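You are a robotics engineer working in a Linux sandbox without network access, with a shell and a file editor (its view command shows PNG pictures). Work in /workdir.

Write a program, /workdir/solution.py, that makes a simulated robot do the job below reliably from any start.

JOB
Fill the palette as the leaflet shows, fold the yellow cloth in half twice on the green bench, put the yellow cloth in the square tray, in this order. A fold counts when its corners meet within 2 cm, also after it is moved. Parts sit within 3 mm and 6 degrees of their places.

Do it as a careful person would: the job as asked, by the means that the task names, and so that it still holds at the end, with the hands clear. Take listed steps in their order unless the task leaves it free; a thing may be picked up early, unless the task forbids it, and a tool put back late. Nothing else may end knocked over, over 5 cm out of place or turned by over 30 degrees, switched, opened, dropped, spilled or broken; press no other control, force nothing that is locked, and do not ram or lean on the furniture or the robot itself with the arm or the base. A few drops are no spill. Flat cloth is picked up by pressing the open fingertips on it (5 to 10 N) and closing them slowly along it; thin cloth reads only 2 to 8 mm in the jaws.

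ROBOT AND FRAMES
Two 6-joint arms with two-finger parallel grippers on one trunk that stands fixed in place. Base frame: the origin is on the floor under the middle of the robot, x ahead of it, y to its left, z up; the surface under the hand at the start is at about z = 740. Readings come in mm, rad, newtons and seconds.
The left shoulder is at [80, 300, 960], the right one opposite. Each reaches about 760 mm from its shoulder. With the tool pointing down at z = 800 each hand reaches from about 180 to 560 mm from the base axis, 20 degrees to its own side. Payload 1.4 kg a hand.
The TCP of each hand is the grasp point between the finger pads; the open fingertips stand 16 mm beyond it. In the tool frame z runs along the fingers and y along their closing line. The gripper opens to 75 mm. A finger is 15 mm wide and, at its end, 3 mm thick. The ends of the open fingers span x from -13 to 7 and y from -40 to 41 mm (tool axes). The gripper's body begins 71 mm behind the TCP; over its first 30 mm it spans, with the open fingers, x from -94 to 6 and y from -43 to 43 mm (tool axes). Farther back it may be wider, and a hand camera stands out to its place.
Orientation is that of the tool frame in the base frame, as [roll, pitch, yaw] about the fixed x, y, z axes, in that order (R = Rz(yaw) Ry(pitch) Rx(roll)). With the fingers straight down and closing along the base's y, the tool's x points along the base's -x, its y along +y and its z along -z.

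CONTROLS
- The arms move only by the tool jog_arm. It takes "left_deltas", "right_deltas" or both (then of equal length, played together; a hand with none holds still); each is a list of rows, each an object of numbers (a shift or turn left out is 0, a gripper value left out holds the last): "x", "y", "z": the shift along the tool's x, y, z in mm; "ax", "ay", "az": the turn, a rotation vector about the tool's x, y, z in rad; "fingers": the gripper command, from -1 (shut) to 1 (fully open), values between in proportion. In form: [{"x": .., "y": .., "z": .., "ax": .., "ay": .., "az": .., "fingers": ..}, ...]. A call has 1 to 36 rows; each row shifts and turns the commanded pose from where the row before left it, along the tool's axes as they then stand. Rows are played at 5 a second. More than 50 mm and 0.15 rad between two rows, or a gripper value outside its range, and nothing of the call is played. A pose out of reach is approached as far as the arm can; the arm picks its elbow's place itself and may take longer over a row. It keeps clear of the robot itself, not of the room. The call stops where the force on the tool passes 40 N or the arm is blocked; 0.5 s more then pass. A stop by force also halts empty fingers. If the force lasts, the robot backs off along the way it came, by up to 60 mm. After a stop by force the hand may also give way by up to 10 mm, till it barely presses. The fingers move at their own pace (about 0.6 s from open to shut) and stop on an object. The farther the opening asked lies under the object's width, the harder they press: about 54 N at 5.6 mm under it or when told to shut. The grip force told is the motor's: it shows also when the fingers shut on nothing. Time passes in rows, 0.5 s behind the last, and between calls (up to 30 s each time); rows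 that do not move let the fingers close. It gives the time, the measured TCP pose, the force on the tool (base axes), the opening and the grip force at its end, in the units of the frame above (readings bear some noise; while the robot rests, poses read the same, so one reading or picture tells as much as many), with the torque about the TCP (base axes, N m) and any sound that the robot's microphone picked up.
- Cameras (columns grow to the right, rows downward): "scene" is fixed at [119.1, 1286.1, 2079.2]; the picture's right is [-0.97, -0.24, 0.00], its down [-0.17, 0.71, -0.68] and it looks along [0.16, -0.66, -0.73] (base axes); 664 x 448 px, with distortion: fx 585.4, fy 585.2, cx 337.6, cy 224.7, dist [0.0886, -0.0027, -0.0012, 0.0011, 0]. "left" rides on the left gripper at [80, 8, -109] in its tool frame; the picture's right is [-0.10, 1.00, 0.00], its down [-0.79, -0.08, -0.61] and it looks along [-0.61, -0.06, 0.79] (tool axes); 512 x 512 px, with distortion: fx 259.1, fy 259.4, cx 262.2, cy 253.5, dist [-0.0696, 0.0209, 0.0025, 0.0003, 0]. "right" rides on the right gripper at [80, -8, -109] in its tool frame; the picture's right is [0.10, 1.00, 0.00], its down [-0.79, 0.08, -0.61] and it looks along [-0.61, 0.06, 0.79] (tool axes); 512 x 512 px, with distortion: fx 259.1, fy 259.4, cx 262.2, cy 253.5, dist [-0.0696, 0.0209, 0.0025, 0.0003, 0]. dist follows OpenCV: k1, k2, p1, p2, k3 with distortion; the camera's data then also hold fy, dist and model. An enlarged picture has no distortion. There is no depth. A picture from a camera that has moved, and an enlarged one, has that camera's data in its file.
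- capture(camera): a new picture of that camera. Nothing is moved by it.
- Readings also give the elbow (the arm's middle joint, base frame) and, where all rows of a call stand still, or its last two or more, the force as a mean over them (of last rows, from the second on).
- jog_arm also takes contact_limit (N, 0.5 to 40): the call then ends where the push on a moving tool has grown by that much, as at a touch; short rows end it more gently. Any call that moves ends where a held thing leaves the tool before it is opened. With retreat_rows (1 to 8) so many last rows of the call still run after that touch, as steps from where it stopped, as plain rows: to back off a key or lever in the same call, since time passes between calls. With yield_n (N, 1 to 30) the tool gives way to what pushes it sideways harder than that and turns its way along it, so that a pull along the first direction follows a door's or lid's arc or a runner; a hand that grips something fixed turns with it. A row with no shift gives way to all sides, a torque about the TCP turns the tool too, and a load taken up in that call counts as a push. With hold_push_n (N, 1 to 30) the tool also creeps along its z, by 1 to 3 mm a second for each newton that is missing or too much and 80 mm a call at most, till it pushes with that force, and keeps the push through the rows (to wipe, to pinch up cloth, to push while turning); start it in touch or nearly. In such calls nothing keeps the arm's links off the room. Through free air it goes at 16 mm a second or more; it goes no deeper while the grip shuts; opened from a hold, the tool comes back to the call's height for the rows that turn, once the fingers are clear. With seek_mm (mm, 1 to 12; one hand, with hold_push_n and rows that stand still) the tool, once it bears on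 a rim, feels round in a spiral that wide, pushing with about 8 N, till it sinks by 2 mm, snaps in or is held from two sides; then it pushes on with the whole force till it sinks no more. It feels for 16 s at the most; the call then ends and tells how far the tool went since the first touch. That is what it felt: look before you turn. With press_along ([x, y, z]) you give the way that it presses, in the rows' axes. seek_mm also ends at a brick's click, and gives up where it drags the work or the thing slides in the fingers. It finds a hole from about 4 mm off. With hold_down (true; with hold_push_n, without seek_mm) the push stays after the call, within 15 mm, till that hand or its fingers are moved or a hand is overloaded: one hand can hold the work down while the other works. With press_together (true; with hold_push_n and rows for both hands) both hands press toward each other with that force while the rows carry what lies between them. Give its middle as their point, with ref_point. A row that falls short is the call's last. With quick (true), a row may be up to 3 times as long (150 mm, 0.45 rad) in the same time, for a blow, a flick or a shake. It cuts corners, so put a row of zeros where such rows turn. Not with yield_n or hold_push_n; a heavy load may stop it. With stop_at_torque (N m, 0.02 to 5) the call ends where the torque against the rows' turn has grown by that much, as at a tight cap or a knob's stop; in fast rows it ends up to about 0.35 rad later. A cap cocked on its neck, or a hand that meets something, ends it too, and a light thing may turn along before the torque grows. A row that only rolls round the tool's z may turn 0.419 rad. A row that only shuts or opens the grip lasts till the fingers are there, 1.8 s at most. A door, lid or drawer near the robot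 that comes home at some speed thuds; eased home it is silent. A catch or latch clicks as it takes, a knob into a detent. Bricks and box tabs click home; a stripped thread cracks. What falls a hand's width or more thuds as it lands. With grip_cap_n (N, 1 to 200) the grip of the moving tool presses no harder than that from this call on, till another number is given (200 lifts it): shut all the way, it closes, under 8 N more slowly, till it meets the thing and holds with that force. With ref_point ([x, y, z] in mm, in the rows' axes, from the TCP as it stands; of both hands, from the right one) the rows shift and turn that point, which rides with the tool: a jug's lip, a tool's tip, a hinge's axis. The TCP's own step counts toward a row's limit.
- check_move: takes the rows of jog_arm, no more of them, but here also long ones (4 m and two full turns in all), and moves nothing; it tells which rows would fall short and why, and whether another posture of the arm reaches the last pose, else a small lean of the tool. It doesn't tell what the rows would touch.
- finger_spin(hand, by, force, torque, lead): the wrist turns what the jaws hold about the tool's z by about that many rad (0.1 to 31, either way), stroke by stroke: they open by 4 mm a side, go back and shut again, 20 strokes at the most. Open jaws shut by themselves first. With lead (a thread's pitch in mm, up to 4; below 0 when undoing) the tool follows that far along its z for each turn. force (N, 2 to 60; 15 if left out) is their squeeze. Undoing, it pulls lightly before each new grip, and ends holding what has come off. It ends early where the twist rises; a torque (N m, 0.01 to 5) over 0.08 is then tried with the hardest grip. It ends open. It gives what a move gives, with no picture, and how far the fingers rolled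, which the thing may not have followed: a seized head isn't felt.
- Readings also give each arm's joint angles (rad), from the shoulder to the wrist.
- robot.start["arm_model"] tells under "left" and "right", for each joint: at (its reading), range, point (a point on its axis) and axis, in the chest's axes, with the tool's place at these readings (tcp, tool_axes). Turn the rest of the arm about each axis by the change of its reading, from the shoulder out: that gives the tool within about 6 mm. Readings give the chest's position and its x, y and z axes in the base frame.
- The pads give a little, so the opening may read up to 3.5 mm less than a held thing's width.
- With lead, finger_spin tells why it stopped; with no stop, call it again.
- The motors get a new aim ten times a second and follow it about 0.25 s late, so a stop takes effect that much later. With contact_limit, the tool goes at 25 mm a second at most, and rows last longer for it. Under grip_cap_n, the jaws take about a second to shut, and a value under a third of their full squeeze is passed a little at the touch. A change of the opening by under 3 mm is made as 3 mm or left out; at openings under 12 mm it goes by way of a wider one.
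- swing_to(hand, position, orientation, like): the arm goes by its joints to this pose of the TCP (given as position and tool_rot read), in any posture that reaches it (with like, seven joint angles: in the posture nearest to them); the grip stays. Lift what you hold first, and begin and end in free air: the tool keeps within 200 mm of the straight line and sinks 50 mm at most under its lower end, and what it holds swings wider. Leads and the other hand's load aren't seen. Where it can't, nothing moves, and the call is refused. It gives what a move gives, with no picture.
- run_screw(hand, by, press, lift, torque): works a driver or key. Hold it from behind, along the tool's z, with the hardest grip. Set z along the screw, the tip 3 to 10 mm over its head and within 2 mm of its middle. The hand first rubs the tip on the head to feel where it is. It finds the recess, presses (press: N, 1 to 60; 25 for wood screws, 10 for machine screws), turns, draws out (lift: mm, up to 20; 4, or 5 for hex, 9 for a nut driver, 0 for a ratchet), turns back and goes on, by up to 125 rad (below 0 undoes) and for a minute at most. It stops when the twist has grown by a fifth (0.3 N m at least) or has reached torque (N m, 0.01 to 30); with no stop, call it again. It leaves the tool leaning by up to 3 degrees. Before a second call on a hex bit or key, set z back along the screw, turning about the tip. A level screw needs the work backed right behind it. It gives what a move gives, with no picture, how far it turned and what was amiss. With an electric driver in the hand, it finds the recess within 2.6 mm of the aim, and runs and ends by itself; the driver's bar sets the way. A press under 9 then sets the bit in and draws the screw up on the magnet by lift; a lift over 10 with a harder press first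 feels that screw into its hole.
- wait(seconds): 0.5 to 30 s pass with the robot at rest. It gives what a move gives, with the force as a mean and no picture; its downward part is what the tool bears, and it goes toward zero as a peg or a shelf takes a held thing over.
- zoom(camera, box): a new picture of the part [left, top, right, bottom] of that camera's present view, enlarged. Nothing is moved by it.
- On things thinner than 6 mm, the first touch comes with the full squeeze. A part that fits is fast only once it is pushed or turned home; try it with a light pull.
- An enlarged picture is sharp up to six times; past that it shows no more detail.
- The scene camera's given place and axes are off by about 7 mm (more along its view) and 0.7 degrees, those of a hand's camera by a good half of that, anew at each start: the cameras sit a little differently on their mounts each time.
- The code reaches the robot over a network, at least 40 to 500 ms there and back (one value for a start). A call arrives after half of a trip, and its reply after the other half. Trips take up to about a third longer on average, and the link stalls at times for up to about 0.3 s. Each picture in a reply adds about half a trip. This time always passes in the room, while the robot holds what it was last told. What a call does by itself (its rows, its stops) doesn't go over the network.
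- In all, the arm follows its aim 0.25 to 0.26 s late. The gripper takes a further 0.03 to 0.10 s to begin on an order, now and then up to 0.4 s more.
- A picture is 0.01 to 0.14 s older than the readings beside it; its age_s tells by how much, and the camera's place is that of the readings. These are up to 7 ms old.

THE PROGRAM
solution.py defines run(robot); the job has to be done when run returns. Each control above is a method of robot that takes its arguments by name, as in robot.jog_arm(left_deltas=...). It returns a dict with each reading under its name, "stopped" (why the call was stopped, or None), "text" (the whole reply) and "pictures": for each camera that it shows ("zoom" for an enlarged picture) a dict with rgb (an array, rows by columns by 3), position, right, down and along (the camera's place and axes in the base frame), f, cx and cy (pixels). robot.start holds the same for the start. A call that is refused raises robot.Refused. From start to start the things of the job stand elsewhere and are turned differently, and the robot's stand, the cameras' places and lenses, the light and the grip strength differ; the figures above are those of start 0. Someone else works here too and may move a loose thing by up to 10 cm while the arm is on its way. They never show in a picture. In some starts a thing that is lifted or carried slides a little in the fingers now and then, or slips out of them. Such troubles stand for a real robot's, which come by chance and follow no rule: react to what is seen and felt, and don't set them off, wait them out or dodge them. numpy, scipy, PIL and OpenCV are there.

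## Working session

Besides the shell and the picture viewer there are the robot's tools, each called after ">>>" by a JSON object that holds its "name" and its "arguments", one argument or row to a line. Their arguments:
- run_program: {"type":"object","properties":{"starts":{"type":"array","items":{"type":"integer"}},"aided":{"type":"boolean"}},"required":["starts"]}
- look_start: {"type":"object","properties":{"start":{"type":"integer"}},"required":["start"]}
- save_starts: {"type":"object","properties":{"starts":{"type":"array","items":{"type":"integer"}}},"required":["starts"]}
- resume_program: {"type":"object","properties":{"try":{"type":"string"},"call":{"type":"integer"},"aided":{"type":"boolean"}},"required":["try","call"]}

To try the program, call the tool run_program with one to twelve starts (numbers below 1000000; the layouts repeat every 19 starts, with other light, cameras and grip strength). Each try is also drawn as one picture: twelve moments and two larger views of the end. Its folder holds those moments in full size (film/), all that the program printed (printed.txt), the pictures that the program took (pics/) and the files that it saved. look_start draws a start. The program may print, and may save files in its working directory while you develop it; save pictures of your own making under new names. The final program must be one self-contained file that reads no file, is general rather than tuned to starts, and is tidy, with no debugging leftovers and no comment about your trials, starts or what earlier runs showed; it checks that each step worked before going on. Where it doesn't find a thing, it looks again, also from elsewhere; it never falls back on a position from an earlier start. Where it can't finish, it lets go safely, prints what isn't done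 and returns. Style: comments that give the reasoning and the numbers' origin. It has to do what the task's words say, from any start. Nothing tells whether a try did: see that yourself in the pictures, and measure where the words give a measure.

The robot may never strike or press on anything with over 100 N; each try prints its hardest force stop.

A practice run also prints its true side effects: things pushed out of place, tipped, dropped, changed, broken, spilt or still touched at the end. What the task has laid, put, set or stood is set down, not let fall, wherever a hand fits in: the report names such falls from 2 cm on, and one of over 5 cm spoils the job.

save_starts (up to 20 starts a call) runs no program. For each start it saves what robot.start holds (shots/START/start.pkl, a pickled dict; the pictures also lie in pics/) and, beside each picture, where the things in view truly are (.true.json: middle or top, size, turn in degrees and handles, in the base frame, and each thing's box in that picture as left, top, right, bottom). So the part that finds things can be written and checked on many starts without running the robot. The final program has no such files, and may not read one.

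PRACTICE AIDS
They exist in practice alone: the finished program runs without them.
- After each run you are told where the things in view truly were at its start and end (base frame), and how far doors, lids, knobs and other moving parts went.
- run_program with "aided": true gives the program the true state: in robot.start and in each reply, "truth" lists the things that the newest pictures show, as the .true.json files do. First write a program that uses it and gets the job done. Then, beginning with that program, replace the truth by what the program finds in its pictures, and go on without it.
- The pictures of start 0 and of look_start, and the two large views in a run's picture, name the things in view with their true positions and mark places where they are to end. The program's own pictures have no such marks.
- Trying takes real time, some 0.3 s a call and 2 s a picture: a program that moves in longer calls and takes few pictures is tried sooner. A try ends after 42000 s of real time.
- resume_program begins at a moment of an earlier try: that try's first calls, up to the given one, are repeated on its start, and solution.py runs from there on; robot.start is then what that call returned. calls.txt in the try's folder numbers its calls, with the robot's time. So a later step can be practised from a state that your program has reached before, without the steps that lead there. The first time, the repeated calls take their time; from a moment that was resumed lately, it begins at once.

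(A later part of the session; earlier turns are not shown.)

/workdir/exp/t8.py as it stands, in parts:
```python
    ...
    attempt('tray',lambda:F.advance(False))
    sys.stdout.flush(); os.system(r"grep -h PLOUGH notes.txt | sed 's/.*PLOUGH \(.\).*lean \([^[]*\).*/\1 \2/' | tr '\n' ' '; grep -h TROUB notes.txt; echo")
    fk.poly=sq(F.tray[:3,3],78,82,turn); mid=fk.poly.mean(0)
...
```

```bash
cd /workdir; for s in 75 62 68 72 64 73 65 69 77; do echo "== $s"; grep -h "^FOLD1\|^DROPPED\|^FOLD2\|^TRAY" runs/056_start$s/notes.txt | sed 's/ log.*//; s/, /,/g' | cut -c1-130; done
```

```text
== 75
DROPPED L1 [287,193,750] 2-1 [6,1,5] | L4 [282,-123,741] 3-4 [8,31,34] d [8,47] top 775.0
FOLD1 L1 [285,193,748] 2-1 [8,-1,7] | L4 [277,-123,741] 3-4 [3,29,31] d [11,43] top 772.0
FOLD2 L1 [288,186,743] 2 [5,5,1] 3 [6,-20,4] 4 [-9,-3,8] max 25 top 767.0
TRAY L1 [281,-51,749] 2 [1,4,1] 3 [-14,-6,-3] 4 [-10,-8,10] max 19 top 764.0
== 62
DROPPED L1 [290,218,758] 2-1 [16,0,2] | L4 [285,-89,741] 3-4 [-10,17,1] d [16,20] top 760.0
FOLD1 L1 [286,220,756] 2-1 [17,-1,3] | L4 [283,-88,741] 3-4 [-9,16,1] d [17,18] top 759.0
FOLD2 L1 [281,217,744] 2 [15,8,11] 3 [-4,0,12] 4 [13,-2,18] max 22 top 771.0
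TRAY L1 [321,-2,752] 2 [12,5,10] 3 [3,-7,5] 4 [1,-20,11] max 27 top 770.0
== 68
DROPPED L1 [277,205,743] 2-1 [-4,7,2] | L4 [273,-103,741] 3-4 [-15,7,0] d [8,17] top 756.0
FOLD1 L1 [276,205,743] 2-1 [-4,7,2] | L4 [268,-102,741] 3-4 [-13,7,0] d [8,15] top 756.0
FOLD2 L1 [284,205,741] 2 [-7,7,1] 3 [-23,6,8] 4 [-6,-2,14] max 25 top 768.0
TRAY L1 [270,-40,746] 2 [-8,4,1] 3 [-20,2,14] 4 [-14,-7,9] max 24 top 768.0
== 72
DROPPED L1 [267,196,747] 2-1 [2,12,-1] | L4 [284,-115,741] 3-4 [-2,20,20] d [12,28] top 761.0
FOLD1 L1 [266,196,746] 2-1 [2,12,0] | L4 [283,-114,741] 3-4 [-6,17,15] d [12,23] top 756.0
FOLD2 L1 [267,198,741] 2 [3,12,0] 3 [-5,1,9] 4 [3,4,12] max 16 top 762.0
TRAY L1 [289,-37,746] 2 [3,9,0] 3 [-4,1,8] 4 [0,0,13] max 16 top 769.0
== 64
DROPPED L1 [275,199,748] 2-1 [3,6,1] | L4 [276,-109,746] 3-4 [-3,13,1] d [7,13] top 758.0
FOLD1 L1 [274,199,745] 2-1 [-1,6,2] | L4 [274,-108,744] 3-4 [-5,14,2] d [6,15] top 758.0
FOLD2 L1 [274,201,741] 2 [3,11,1] 3 [-11,1,11] 4 [10,3,13] max 21 top 773.0
DROPPED L1 [263,204,741] 2-1 [23,-5,28] | L4 [288,-106,757] 3-4 [-16,19,-4] d [37,25] top 769.0
FOLD1 L1 [262,203,741] 2-1 [23,-4,27] | L4 [288,-106,757] 3-4 [-40,22,-6] d [36,46] top 768.0
DROPPED L1 [276,197,757] 2-1 [1,5,5] | L4 [280,-111,746] 3-4 [-6,16,14] d [7,22] top 762.0
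FOLD1 L1 [275,196,757] 2-1 [1,5,5] | L4 [278,-110,745] 3-4 [-8,13,9] d [7,18] top 762.0
FOLD2 L1 [273,217,747] 2 [6,2,-1] 3 [-8,6,10] 4 [-5,-2,22] max 26 top 776.0
DROPPED L1 [261,195,747] 2-1 [3,-9,11] | L4 [264,-120,741] 3-4 [5,22,27] d [15,35] top 768.0
FOLD1 L1 [260,195,748] 2-1 [-2,-8,3] | L4 [262,-119,741] 3-4 [5,18,25] d [9,31] top 766.0
FOLD2 L1 [262,196,741] 2 [-2,-2,1] 3 [-7,7,1] 4 [1,-15,22] max 31 top 763.0
TRAY L1 [266,-28,746] 2 [-1,0,2] 3 [-7,5,3] 4 [-3,-14,18] max 25 top 767.0
== 73
DROPPED L1 [293,160,746] 2-1 [-5,0,0] | L4 [312,-152,741] 3-4 [-15,12,0] d [5,19] top 766.0
FOLD1 L1 [294,160,747] 2-1 [-6,-1,-2] | L4 [303,-151,741] 3-4 [-18,14,0] d [6,23] top 765.0
DROPPED L1 [278,199,741] 2-1 [12,5,4] | L4 [281,-117,741] 3-4 [24,14,3] d [14,28] top 760.0
FOLD1 L1 [276,198,741] 2-1 [11,6,4] | L4 [280,-116,741] 3-4 [18,12,4] d [13,22] top 759.0
FOLD2 L1 [270,187,741] 2 [-2,10,3] 3 [7,-1,7] 4 [19,-4,25] max 33 top 783.0
DROPPED L1 [270,174,741] 2-1 [7,1,2] | L4 [295,-140,741] 3-4 [-7,17,0] d [7,18] top 759.0
FOLD1 L1 [269,174,741] 2-1 [-5,-8,0] | L4 [292,-140,741] 3-4 [-7,16,0] d [9,17] top 757.0
FOLD2 L1 [279,178,741] 2 [-12,-1,0] 3 [-9,-13,16] 4 [-2,-16,15] max 23 top 767.0
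TRAY L1 [331,-34,746] 2 [-12,3,1] 3 [-4,-9,17] 4 [-12,-22,11] max 27 top 778.0
== 65
DROPPED L1 [276,184,741] 2-1 [5,10,6] | L4 [279,-130,744] 3-4 [-11,12,-2] d [13,16] top 756.0
FOLD1 L1 [274,183,741] 2-1 [3,10,5] | L4 [277,-128,743] 3-4 [-11,11,-2] d [12,16] top 756.0
FOLD2 L1 [278,185,741] 2 [3,11,1] 3 [-6,-6,5] 4 [3,-8,9] max 21 top 770.0
TRAY L1 [277,-49,746] 2 [-2,4,3] 3 [-10,-18,4] 4 [-9,-26,6] max 31 top 785.0
DROPPED L1 [290,196,741] 2-1 [-3,0,20] | L4 [286,-107,752] 3-4 [9,3,-4] d [20,10] top 770.0
FOLD1 L1 [290,196,741] 2-1 [-7,0,14] | L4 [283,-106,750] 3-4 [7,5,-3] d [16,9] top 769.0
DROPPED L1 [247,162,745] 2-1 [15,20,1] | L4 [297,-148,741] 3-4 [-17,17,11] d [25,26] top 769.0
FOLD1 L1 [247,162,745] 2-1 [14,19,0] | L4 [294,-147,741] 3-4 [-16,17,11] d [24,26] top 768.0
DROPPED L1 [272,179,743] 2-1 [-1,4,12] | L4 [273,-126,746] 3-4 [-9,13,-5] d [13,17] top 762.0
FOLD1 L1 [271,179,743] 2-1 [0,6,12] | L4 [270,-126,747] 3-4 [-14,14,-6] d [13,21] top 760.0
FOLD2 L1 [272,183,741] 2 [2,8,11] 3 [-5,-6,19] 4 [14,-6,12] max 21 top 776.0
== 69
DROPPED L1 [285,167,741] 2-1 [5,0,9] | L4 [292,-142,741] 3-4 [-1,11,22] d [10,25] top 763.0
FOLD1 L1 [284,167,741] 2-1 [5,0,9] | L4 [289,-141,741] 3-4 [-2,11,18] d [10,21] top 762.0
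FOLD2 L1 [280,152,741] 2 [-1,-3,1] 3 [-5,11,0] 4 [-16,0,18] max 24 top 768.0
DROPPED L1 [288,154,748] 2-1 [-2,-2,11] | L4 [284,-160,741] 3-4 [25,28,1] d [11,38] top 759.0
FOLD1 L1 [287,154,748] 2-1 [-1,-3,11] | L4 [279,-157,741] 3-4 [25,27,1] d [11,37] top 759.0
DROPPED L1 [271,186,742] 2-1 [3,5,19] | L4 [293,-106,741] 3-4 [-3,-13,2] d [20,13] top 761.0
FOLD1 L1 [269,186,742] 2-1 [3,5,19] | L4 [291,-108,741] 3-4 [-11,-9,2] d [20,14] top 761.0
FOLD2 L1 [267,186,741] 2 [-5,2,1] 3 [-28,-14,17] 4 [-13,-20,18] max 36 top 771.0
DROPPED L1 [263,155,741] 2-1 [1,14,18] | L4 [270,-153,749] 3-4 [-1,17,-2] d [23,17] top 760.0
FOLD1 L1 [260,155,741] 2-1 [6,12,20] | L4 [268,-152,749] 3-4 [-2,17,-1] d [24,17] top 761.0
FOLD2 L1 [257,157,741] 2 [3,12,0] 3 [-18,7,0] 4 [-12,-1,8] max 22 top 769.0
TRAY L1 [269,-79,746] 2 [3,9,2] 3 [-17,6,1] 4 [-13,-7,7] max 23 top 767.0
== 77
DROPPED L1 [257,210,747] 2-1 [9,6,1] | L4 [282,-105,741] 3-4 [-3,11,2] d [11,12] top 759.0
FOLD1 L1 [256,210,748] 2-1 [9,5,0] | L4 [278,-105,741] 3-4 [-3,12,2] d [10,13] top 760.0
FOLD2 L1 [258,216,741] 2 [-1,13,2] 3 [-14,1,19] 4 [6,-3,15] max 25 top 763.0
TRAY L1 [255,-7,746] 2 [-1,14,4] 3 [-10,-2,10] 4 [6,-12,13] max 28 top 776.0
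DROPPED L1 [259,211,741] 2-1 [-9,-2,0] | L4 [270,-97,741] 3-4 [16,-1,5] d [9,17] top 760.0
FOLD1 L1 [259,211,741] 2-1 [-10,-2,0] | L4 [267,-97,741] 3-4 [16,-1,5] d [10,17] top 760.0
DROPPED L1 [276,222,747] 2-1 [-2,-4,4] | L4 [276,-96,742] 3-4 [-8,23,0] d [6,24] top 758.0
FOLD1 L1 [274,220,747] 2-1 [-3,-3,4] | L4 [272,-95,743] 3-4 [-10,24,-2] d [6,26] top 757.0
FOLD2 L1 [274,219,744] 2 [-4,2,2] 3 [-21,-22,9] 4 [-2,-20,11] max 32 top 762.0
TRAY L1 [274,-2,748] 2 [-3,2,2] 3 [-20,-20,11] 4 [-17,-45,5] max 49 top 770.0
```

```bash
cd /workdir; cat exp/showtag.py
```

```text
import sys,glob,pickle
sys.path.insert(0,'/workdir/exp'); from sheet import sheet
# showtag.py RUNNO "tag:slice,..." cols size starts
ims=[];tags=[]
for s in sys.argv[5].split(','):
    L=pickle.load(open(f'/workdir/runs/{int(sys.argv[1]):03d}_start{s}/log.pkl','rb'))
    for part in sys.argv[2].split(';'):
        tag,ids=part.split('=')
        have=[i for i,l in enumerate(L) if l['tag']==tag]
        for k in eval(ids):
            if -len(have)<=k<len(have): i=have[k]; ims.append(L[i]['pic']['rgb'][:,:,::-1]); tags.append(f"s{s} {i} {L[i]['cam'][0]} {tag}")
sheet(ims,int(sys.argv[3]),int(sys.argv[4]),tags=tags)
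```

```bash
cd /workdir; python3 exp/showtag.py 56 "check1=[0,2];stack=[0,1];intray=[0]" 5 330 75,62,68,72,77
```

```text
(no output)
```

View /workdir/v/a.png

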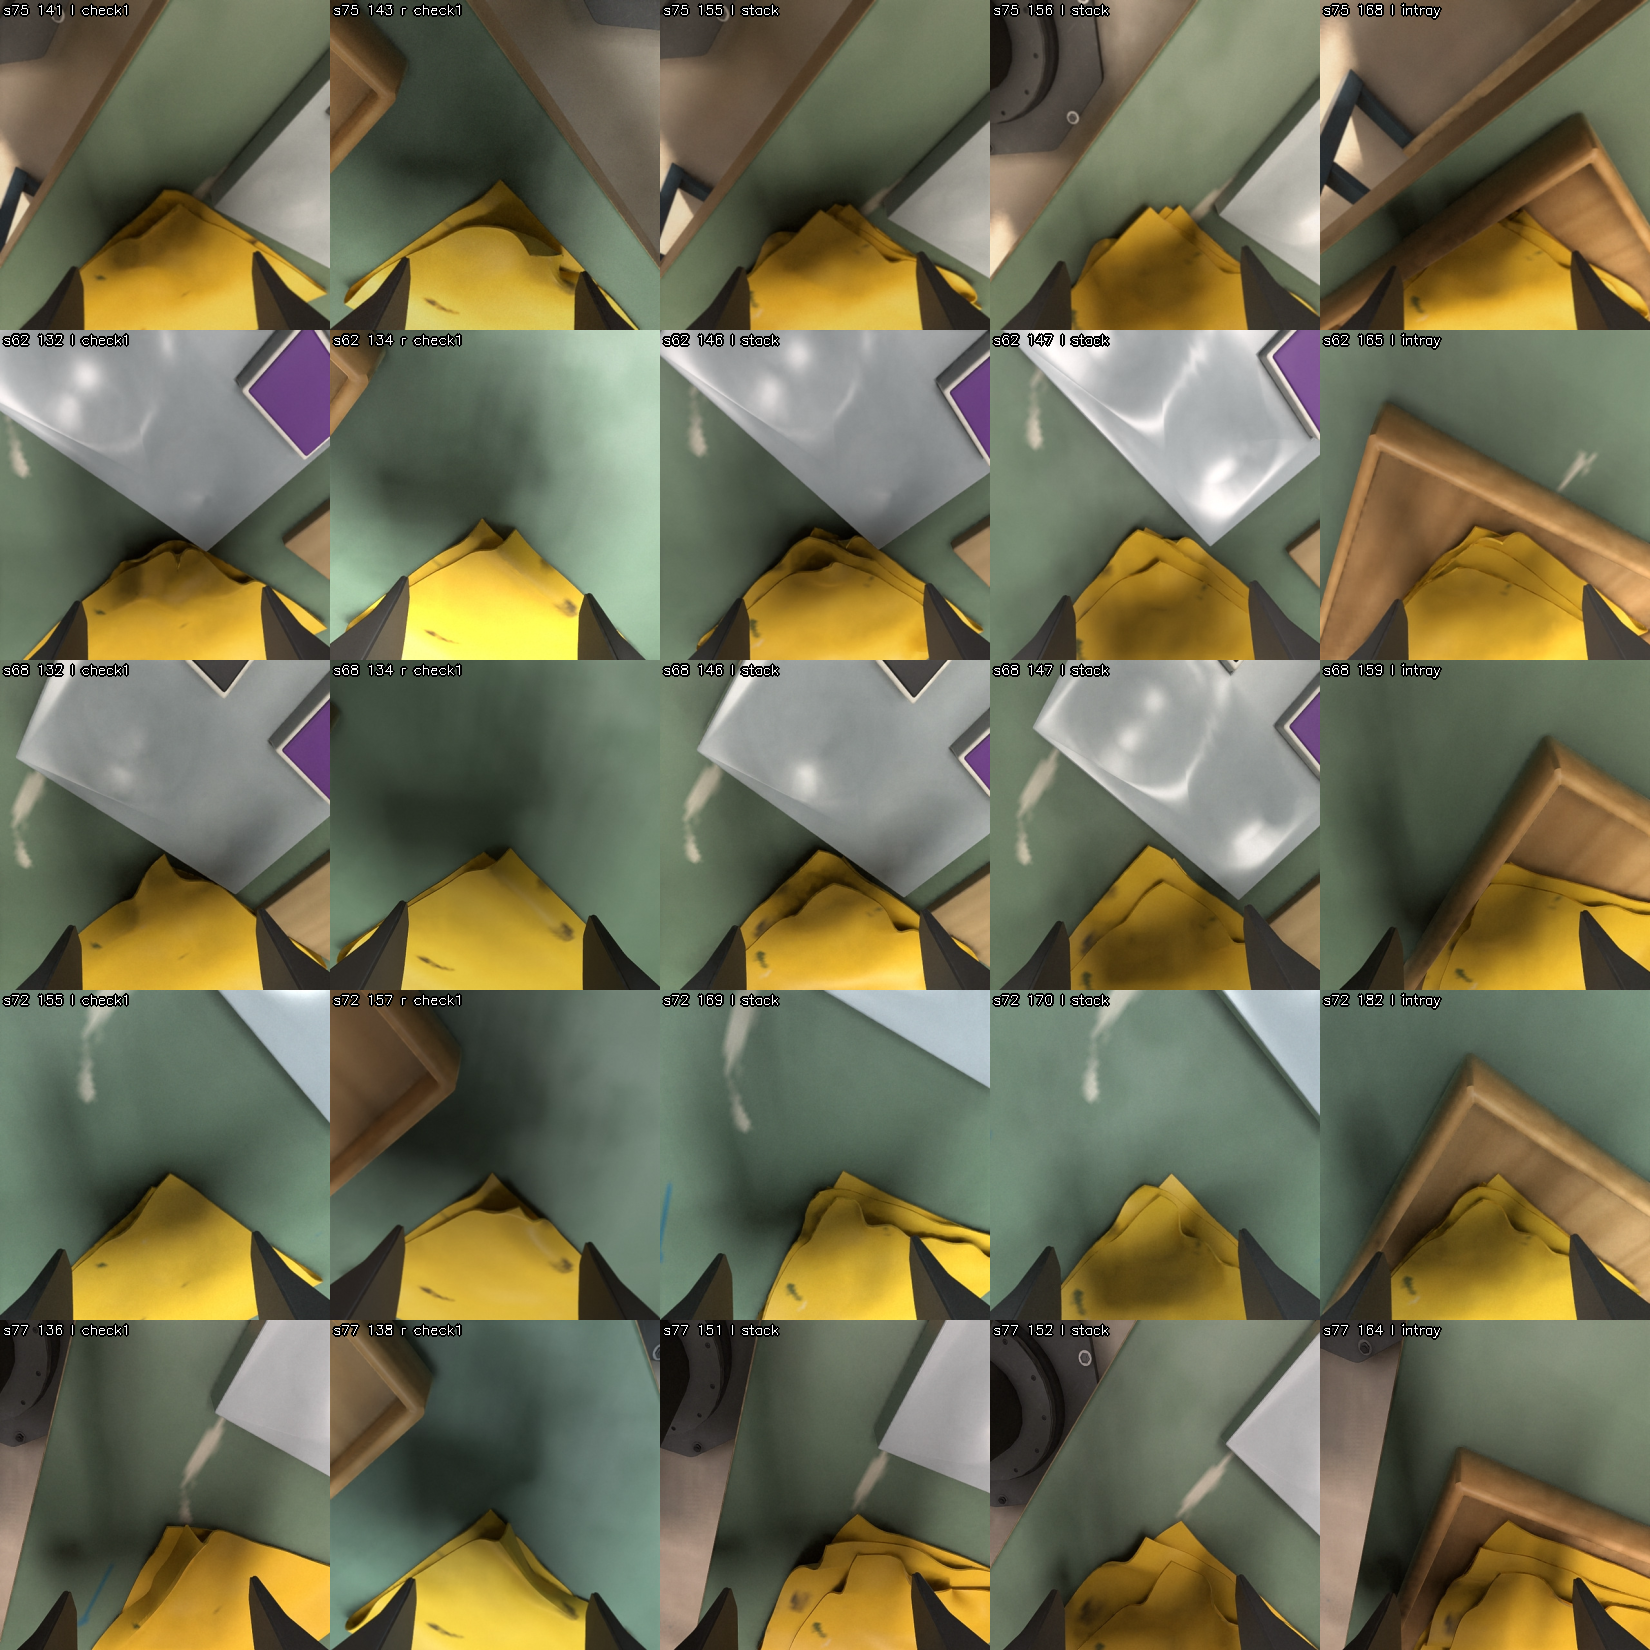

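```bash
cd /workdir; awk '/^TAKE/{buf=""} {buf=buf"\n"$0} /^FOLD1/{print buf; exit}' runs/056_start68/notes.txt | cut -c1-250; awk '/^FOLD1/{f=1} f{print} /^TRAY/{exit}' runs/056_start68/notes.txt | cut -c1-250
```

```text
TAKE [('left', True, 1.0, 0, 2), ('right', True, 1.0, 1, 2)]
  sight left True [268.1 189.7 740. ] [-1.7 -0.8  0. ] true [-2.1  0.3  1. ] log 122
  pinch left slid [10.2 -1.5  3.2] w 2.4 2.4 lean 0.0 yaw -89 held [18.1 -1.8  9. ]
  sight right True [ 274.7 -120.4  740. ] [-6.8  6.7  0. ] true [-5.7  5.4  1. ] log 123
  pinch right slid [9.1 4.3 2.9] w 2.4 2.4 lean 0.21 yaw 91 held [25.4  4.9 13.2]
  hang [[278, 190, 1055], [271, -102, 1050], [250, -106, 768], [265, 201, 779]] d [277 283 292 308 407 413] 0.13 1066.0
  half 128 129 [27, 29]
  back L1 [284, 203, 754] 2-1 [148, -7, 100] | L4 [270, -102, 741] 3-4 [160, -2, 107] d [179, 192] top 865.0 log 124
   sight left tip [274.3 197.2 741.5] edges [array([272.1, 156.5, 741.5]), array([314.2, 206.9, 741.5])] true [284. 203. 754.] log 124
   sight right tip [ 271.  -102.4  741.5] edges [array([267.7, -62.4, 741.5]), array([ 315.2, -104.6,  741.5])] true [ 270. -102.  741.] log 125
  near L1 [284, 203, 754] 2-1 [52, -1, 69] | L4 [270, -102, 741] 3-4 [56, 7, 74] d [86, 93] top 830.0 log 126
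   sight left tip [279.9 198.2 741.5] edges [array([275.3, 154.6, 741.5]), array([319.7, 207.6, 741.5])] true [284. 203. 754.] log 126
   sight right tip [ 270.  -100.6  741.5] edges [array([268.3, -58.4, 741.5]), array([ 314. , -103.3,  741.5])] true [ 270. -102.  741.] log 127
  over L1 [286, 203, 756] 2-1 [19, 1, -1] | L4 [274, -103, 741] 3-4 [12, 9, 14] d [19, 21] top 766.0 log 128
   tips [array([301.7, 186.1, 751.8]), array([291.4, -71.2, 751.6])] floor [743, 743]
DROPPED L1 [277, 205, 743] 2-1 [-4, 7, 2] | L4 [273, -103, 741] 3-4 [-15, 7, 0] d [8, 17] top 756.0 log 128
FOLD1 L1 [276, 205, 743] 2-1 [-4, 7, 2] | L4 [268, -102, 741] 3-4 [-13, 7, 0] d [8, 15] top 756.0 log 128
FOLD1 L1 [276, 205, 743] 2-1 [-4, 7, 2] | L4 [268, -102, 741] 3-4 [-13, 7, 0] d [8, 15] top 756.0 log 128
SEEN L1 [276, 205, 743] 2-1 [-4, 7, 2] | L4 [268, -102, 741] 3-4 [-13, 7, 0] d [8, 15] top 756.0 log 132
  area 0.55 True [325.5 165.  325.5 165. ] call 508 log 132 t 811.0 real 1077
     [429.2 211.5] h 10 doubt 1.4 true 153
     [ 408.8 -111.2] h 17 doubt 1.5 true 141
     [272.8 214.4] h 3 doubt 1.0 true 3
     [255.7 -94.8] h 6 doubt 1.3 true 1
     [410.8 -72.4] h 19 doubt 4.2 true 146
  GAP left [1. 1.] log 133
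   true L1 [276, 205, 743] 2-1 [-4, 7, 2] | L4 [268, -102, 741] 3-4 [-13, 7, 0] d [8, 15] top 756.0 log 134
  GAP right [14. 15.] log 135
   true L1 [276, 205, 743] 2-1 [-4, 7, 2] | L4 [268, -102, 741] 3-4 [-13, 7, 0] d [8, 15] top 756.0 log 136
  rim left corner [ 256.2 -103.6  740. ] log 136
  PLOUGH left 36.0 w 2.7 down [0.8 0.6 6.2] slid [-3.4 20.   0.6] lean 0.0 -0.05 [[0, -1, 0], [0, -1, 0], [-2, 12, 20], [-2, 26, 11]] corner [-28.3 -29.3] held [[28, -9, 0], [15, -3, 10]]
  lifted L1 [276, 204, 743] 2-1 [-4, 7, 3] | L4 [264, -58, 769] 3-4 [-13, -4, 10] d [9, 17] top 779.0 log 137
   held [[28, -5, 3], [15, 0, 12]]
  rim right corner [376.5 -95.2 740. ] log 138
  PLOUGH right 36.0 w 2.7 down [1.5 1.6 0.4] slid [ 0.9 19.5 -0.1] lean 0.2 -0.05 [[9, 0, 0], [9, 0, 0], [0, 0, 0], [0, 0, 1]] corner [ 17.  -32.5] held [[114, 29, -6], [101, 31, 5]]
  up L1 [285, 204, 742] 2-1 [-4, 7, 2] | L4 [267, -30, 802] 3-4 [-13, 1, 11] d [8, 17] top 826.0 log 139
   held [[29, -5, 0], [17, 2, 10]] span 96
   sight left tip [283.7 210.7 741.5] edges [array([277.2, 165.9, 741.5]), array([327.9, 209.9, 741.5])] true [281. 211. 744.] log 139
  close L1 [285, 204, 743] 2 [-4, 7, 1] 3 [-17, -46, 61] 4 [-5, -49, 49] max 81 top 815.0 log 140
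   lower [268.9 207.7 740. ] seen [279.5 212.3 740. ] holds [ 24.8 -20.9] held [[28, -7, -1], [17, 0, 10]]
  over L1 [286, 204, 743] 2 [-5, 7, 3] 3 [-1, -8, 32] 4 [7, -8, 17] max 33 top 790.0 log 140
   tips [array([308. , 190.1, 754.9]), array([394. , 165.8, 766.8])] off [array([ 3.7, -1.3,  0.9]), array([-4.9,  1.4,  0.8])]
  right off L1 [285, 205, 742] 2 [-5, 7, 1] 3 [-12, 5, 24] 4 [1, -6, 16] max 27 top 768.0 log 141
FOLD2 L1 [284, 205, 741] 2 [-7, 7, 1] 3 [-23, 6, 8] 4 [-6, -2, 14] max 25 top 768.0 log 141
SEEN L1 [284, 205, 741] 2 [-7, 7, 1] 3 [-23, 6, 8] 4 [-6, -2, 14] max 25 top 768.0 log 146
  area 0.28 True [160. 178. 160. 178.] call 576 log 146 t 909.0 real 1314
     [264.4 215. ] h 4 doubt 0.3 true 5
     [436.7 202. ] h 15 doubt 1.1 true 153
     [428.5  60.1] h 1 doubt 1.1 true 205
     [267.3  60.5] h 6 doubt 1.4 true 143
     [411.2 211. ] h 23 doubt 4.6 true 127
  GAP left [19. 19.] log 147
   true L1 [284, 205, 741] 2 [-7, 7, 1] 3 [-23, 6, 8] 4 [-6, -2, 14] max 25 top 768.0 log 148
slide to [353. -86. 745.] 0.0
tray [355. -96. 745.] 0.0 true [354.0, -90.0, 755.0] -90.0 log 154
  rim left corner [264.   53.1 740. ] log 154
  PLOUGH left 36.0 w 8.2 down [1.5 1.2 4.3] slid [-2.4 15.9  0.5] lean 0.0 0.0 [[-1, 0, 0], [-1, 0, 0], [-2, -1, 0], [-3, 1, -5]] corner [-71.4 -31.2] held [[74, 127, 33], [58, 121, 31]]
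TRAY L1 [270, -40, 746] 2 [-8, 4, 1] 3 [-20, 2, 14] 4 [-14, -7, 9] max 24 top 768.0 log 155
```

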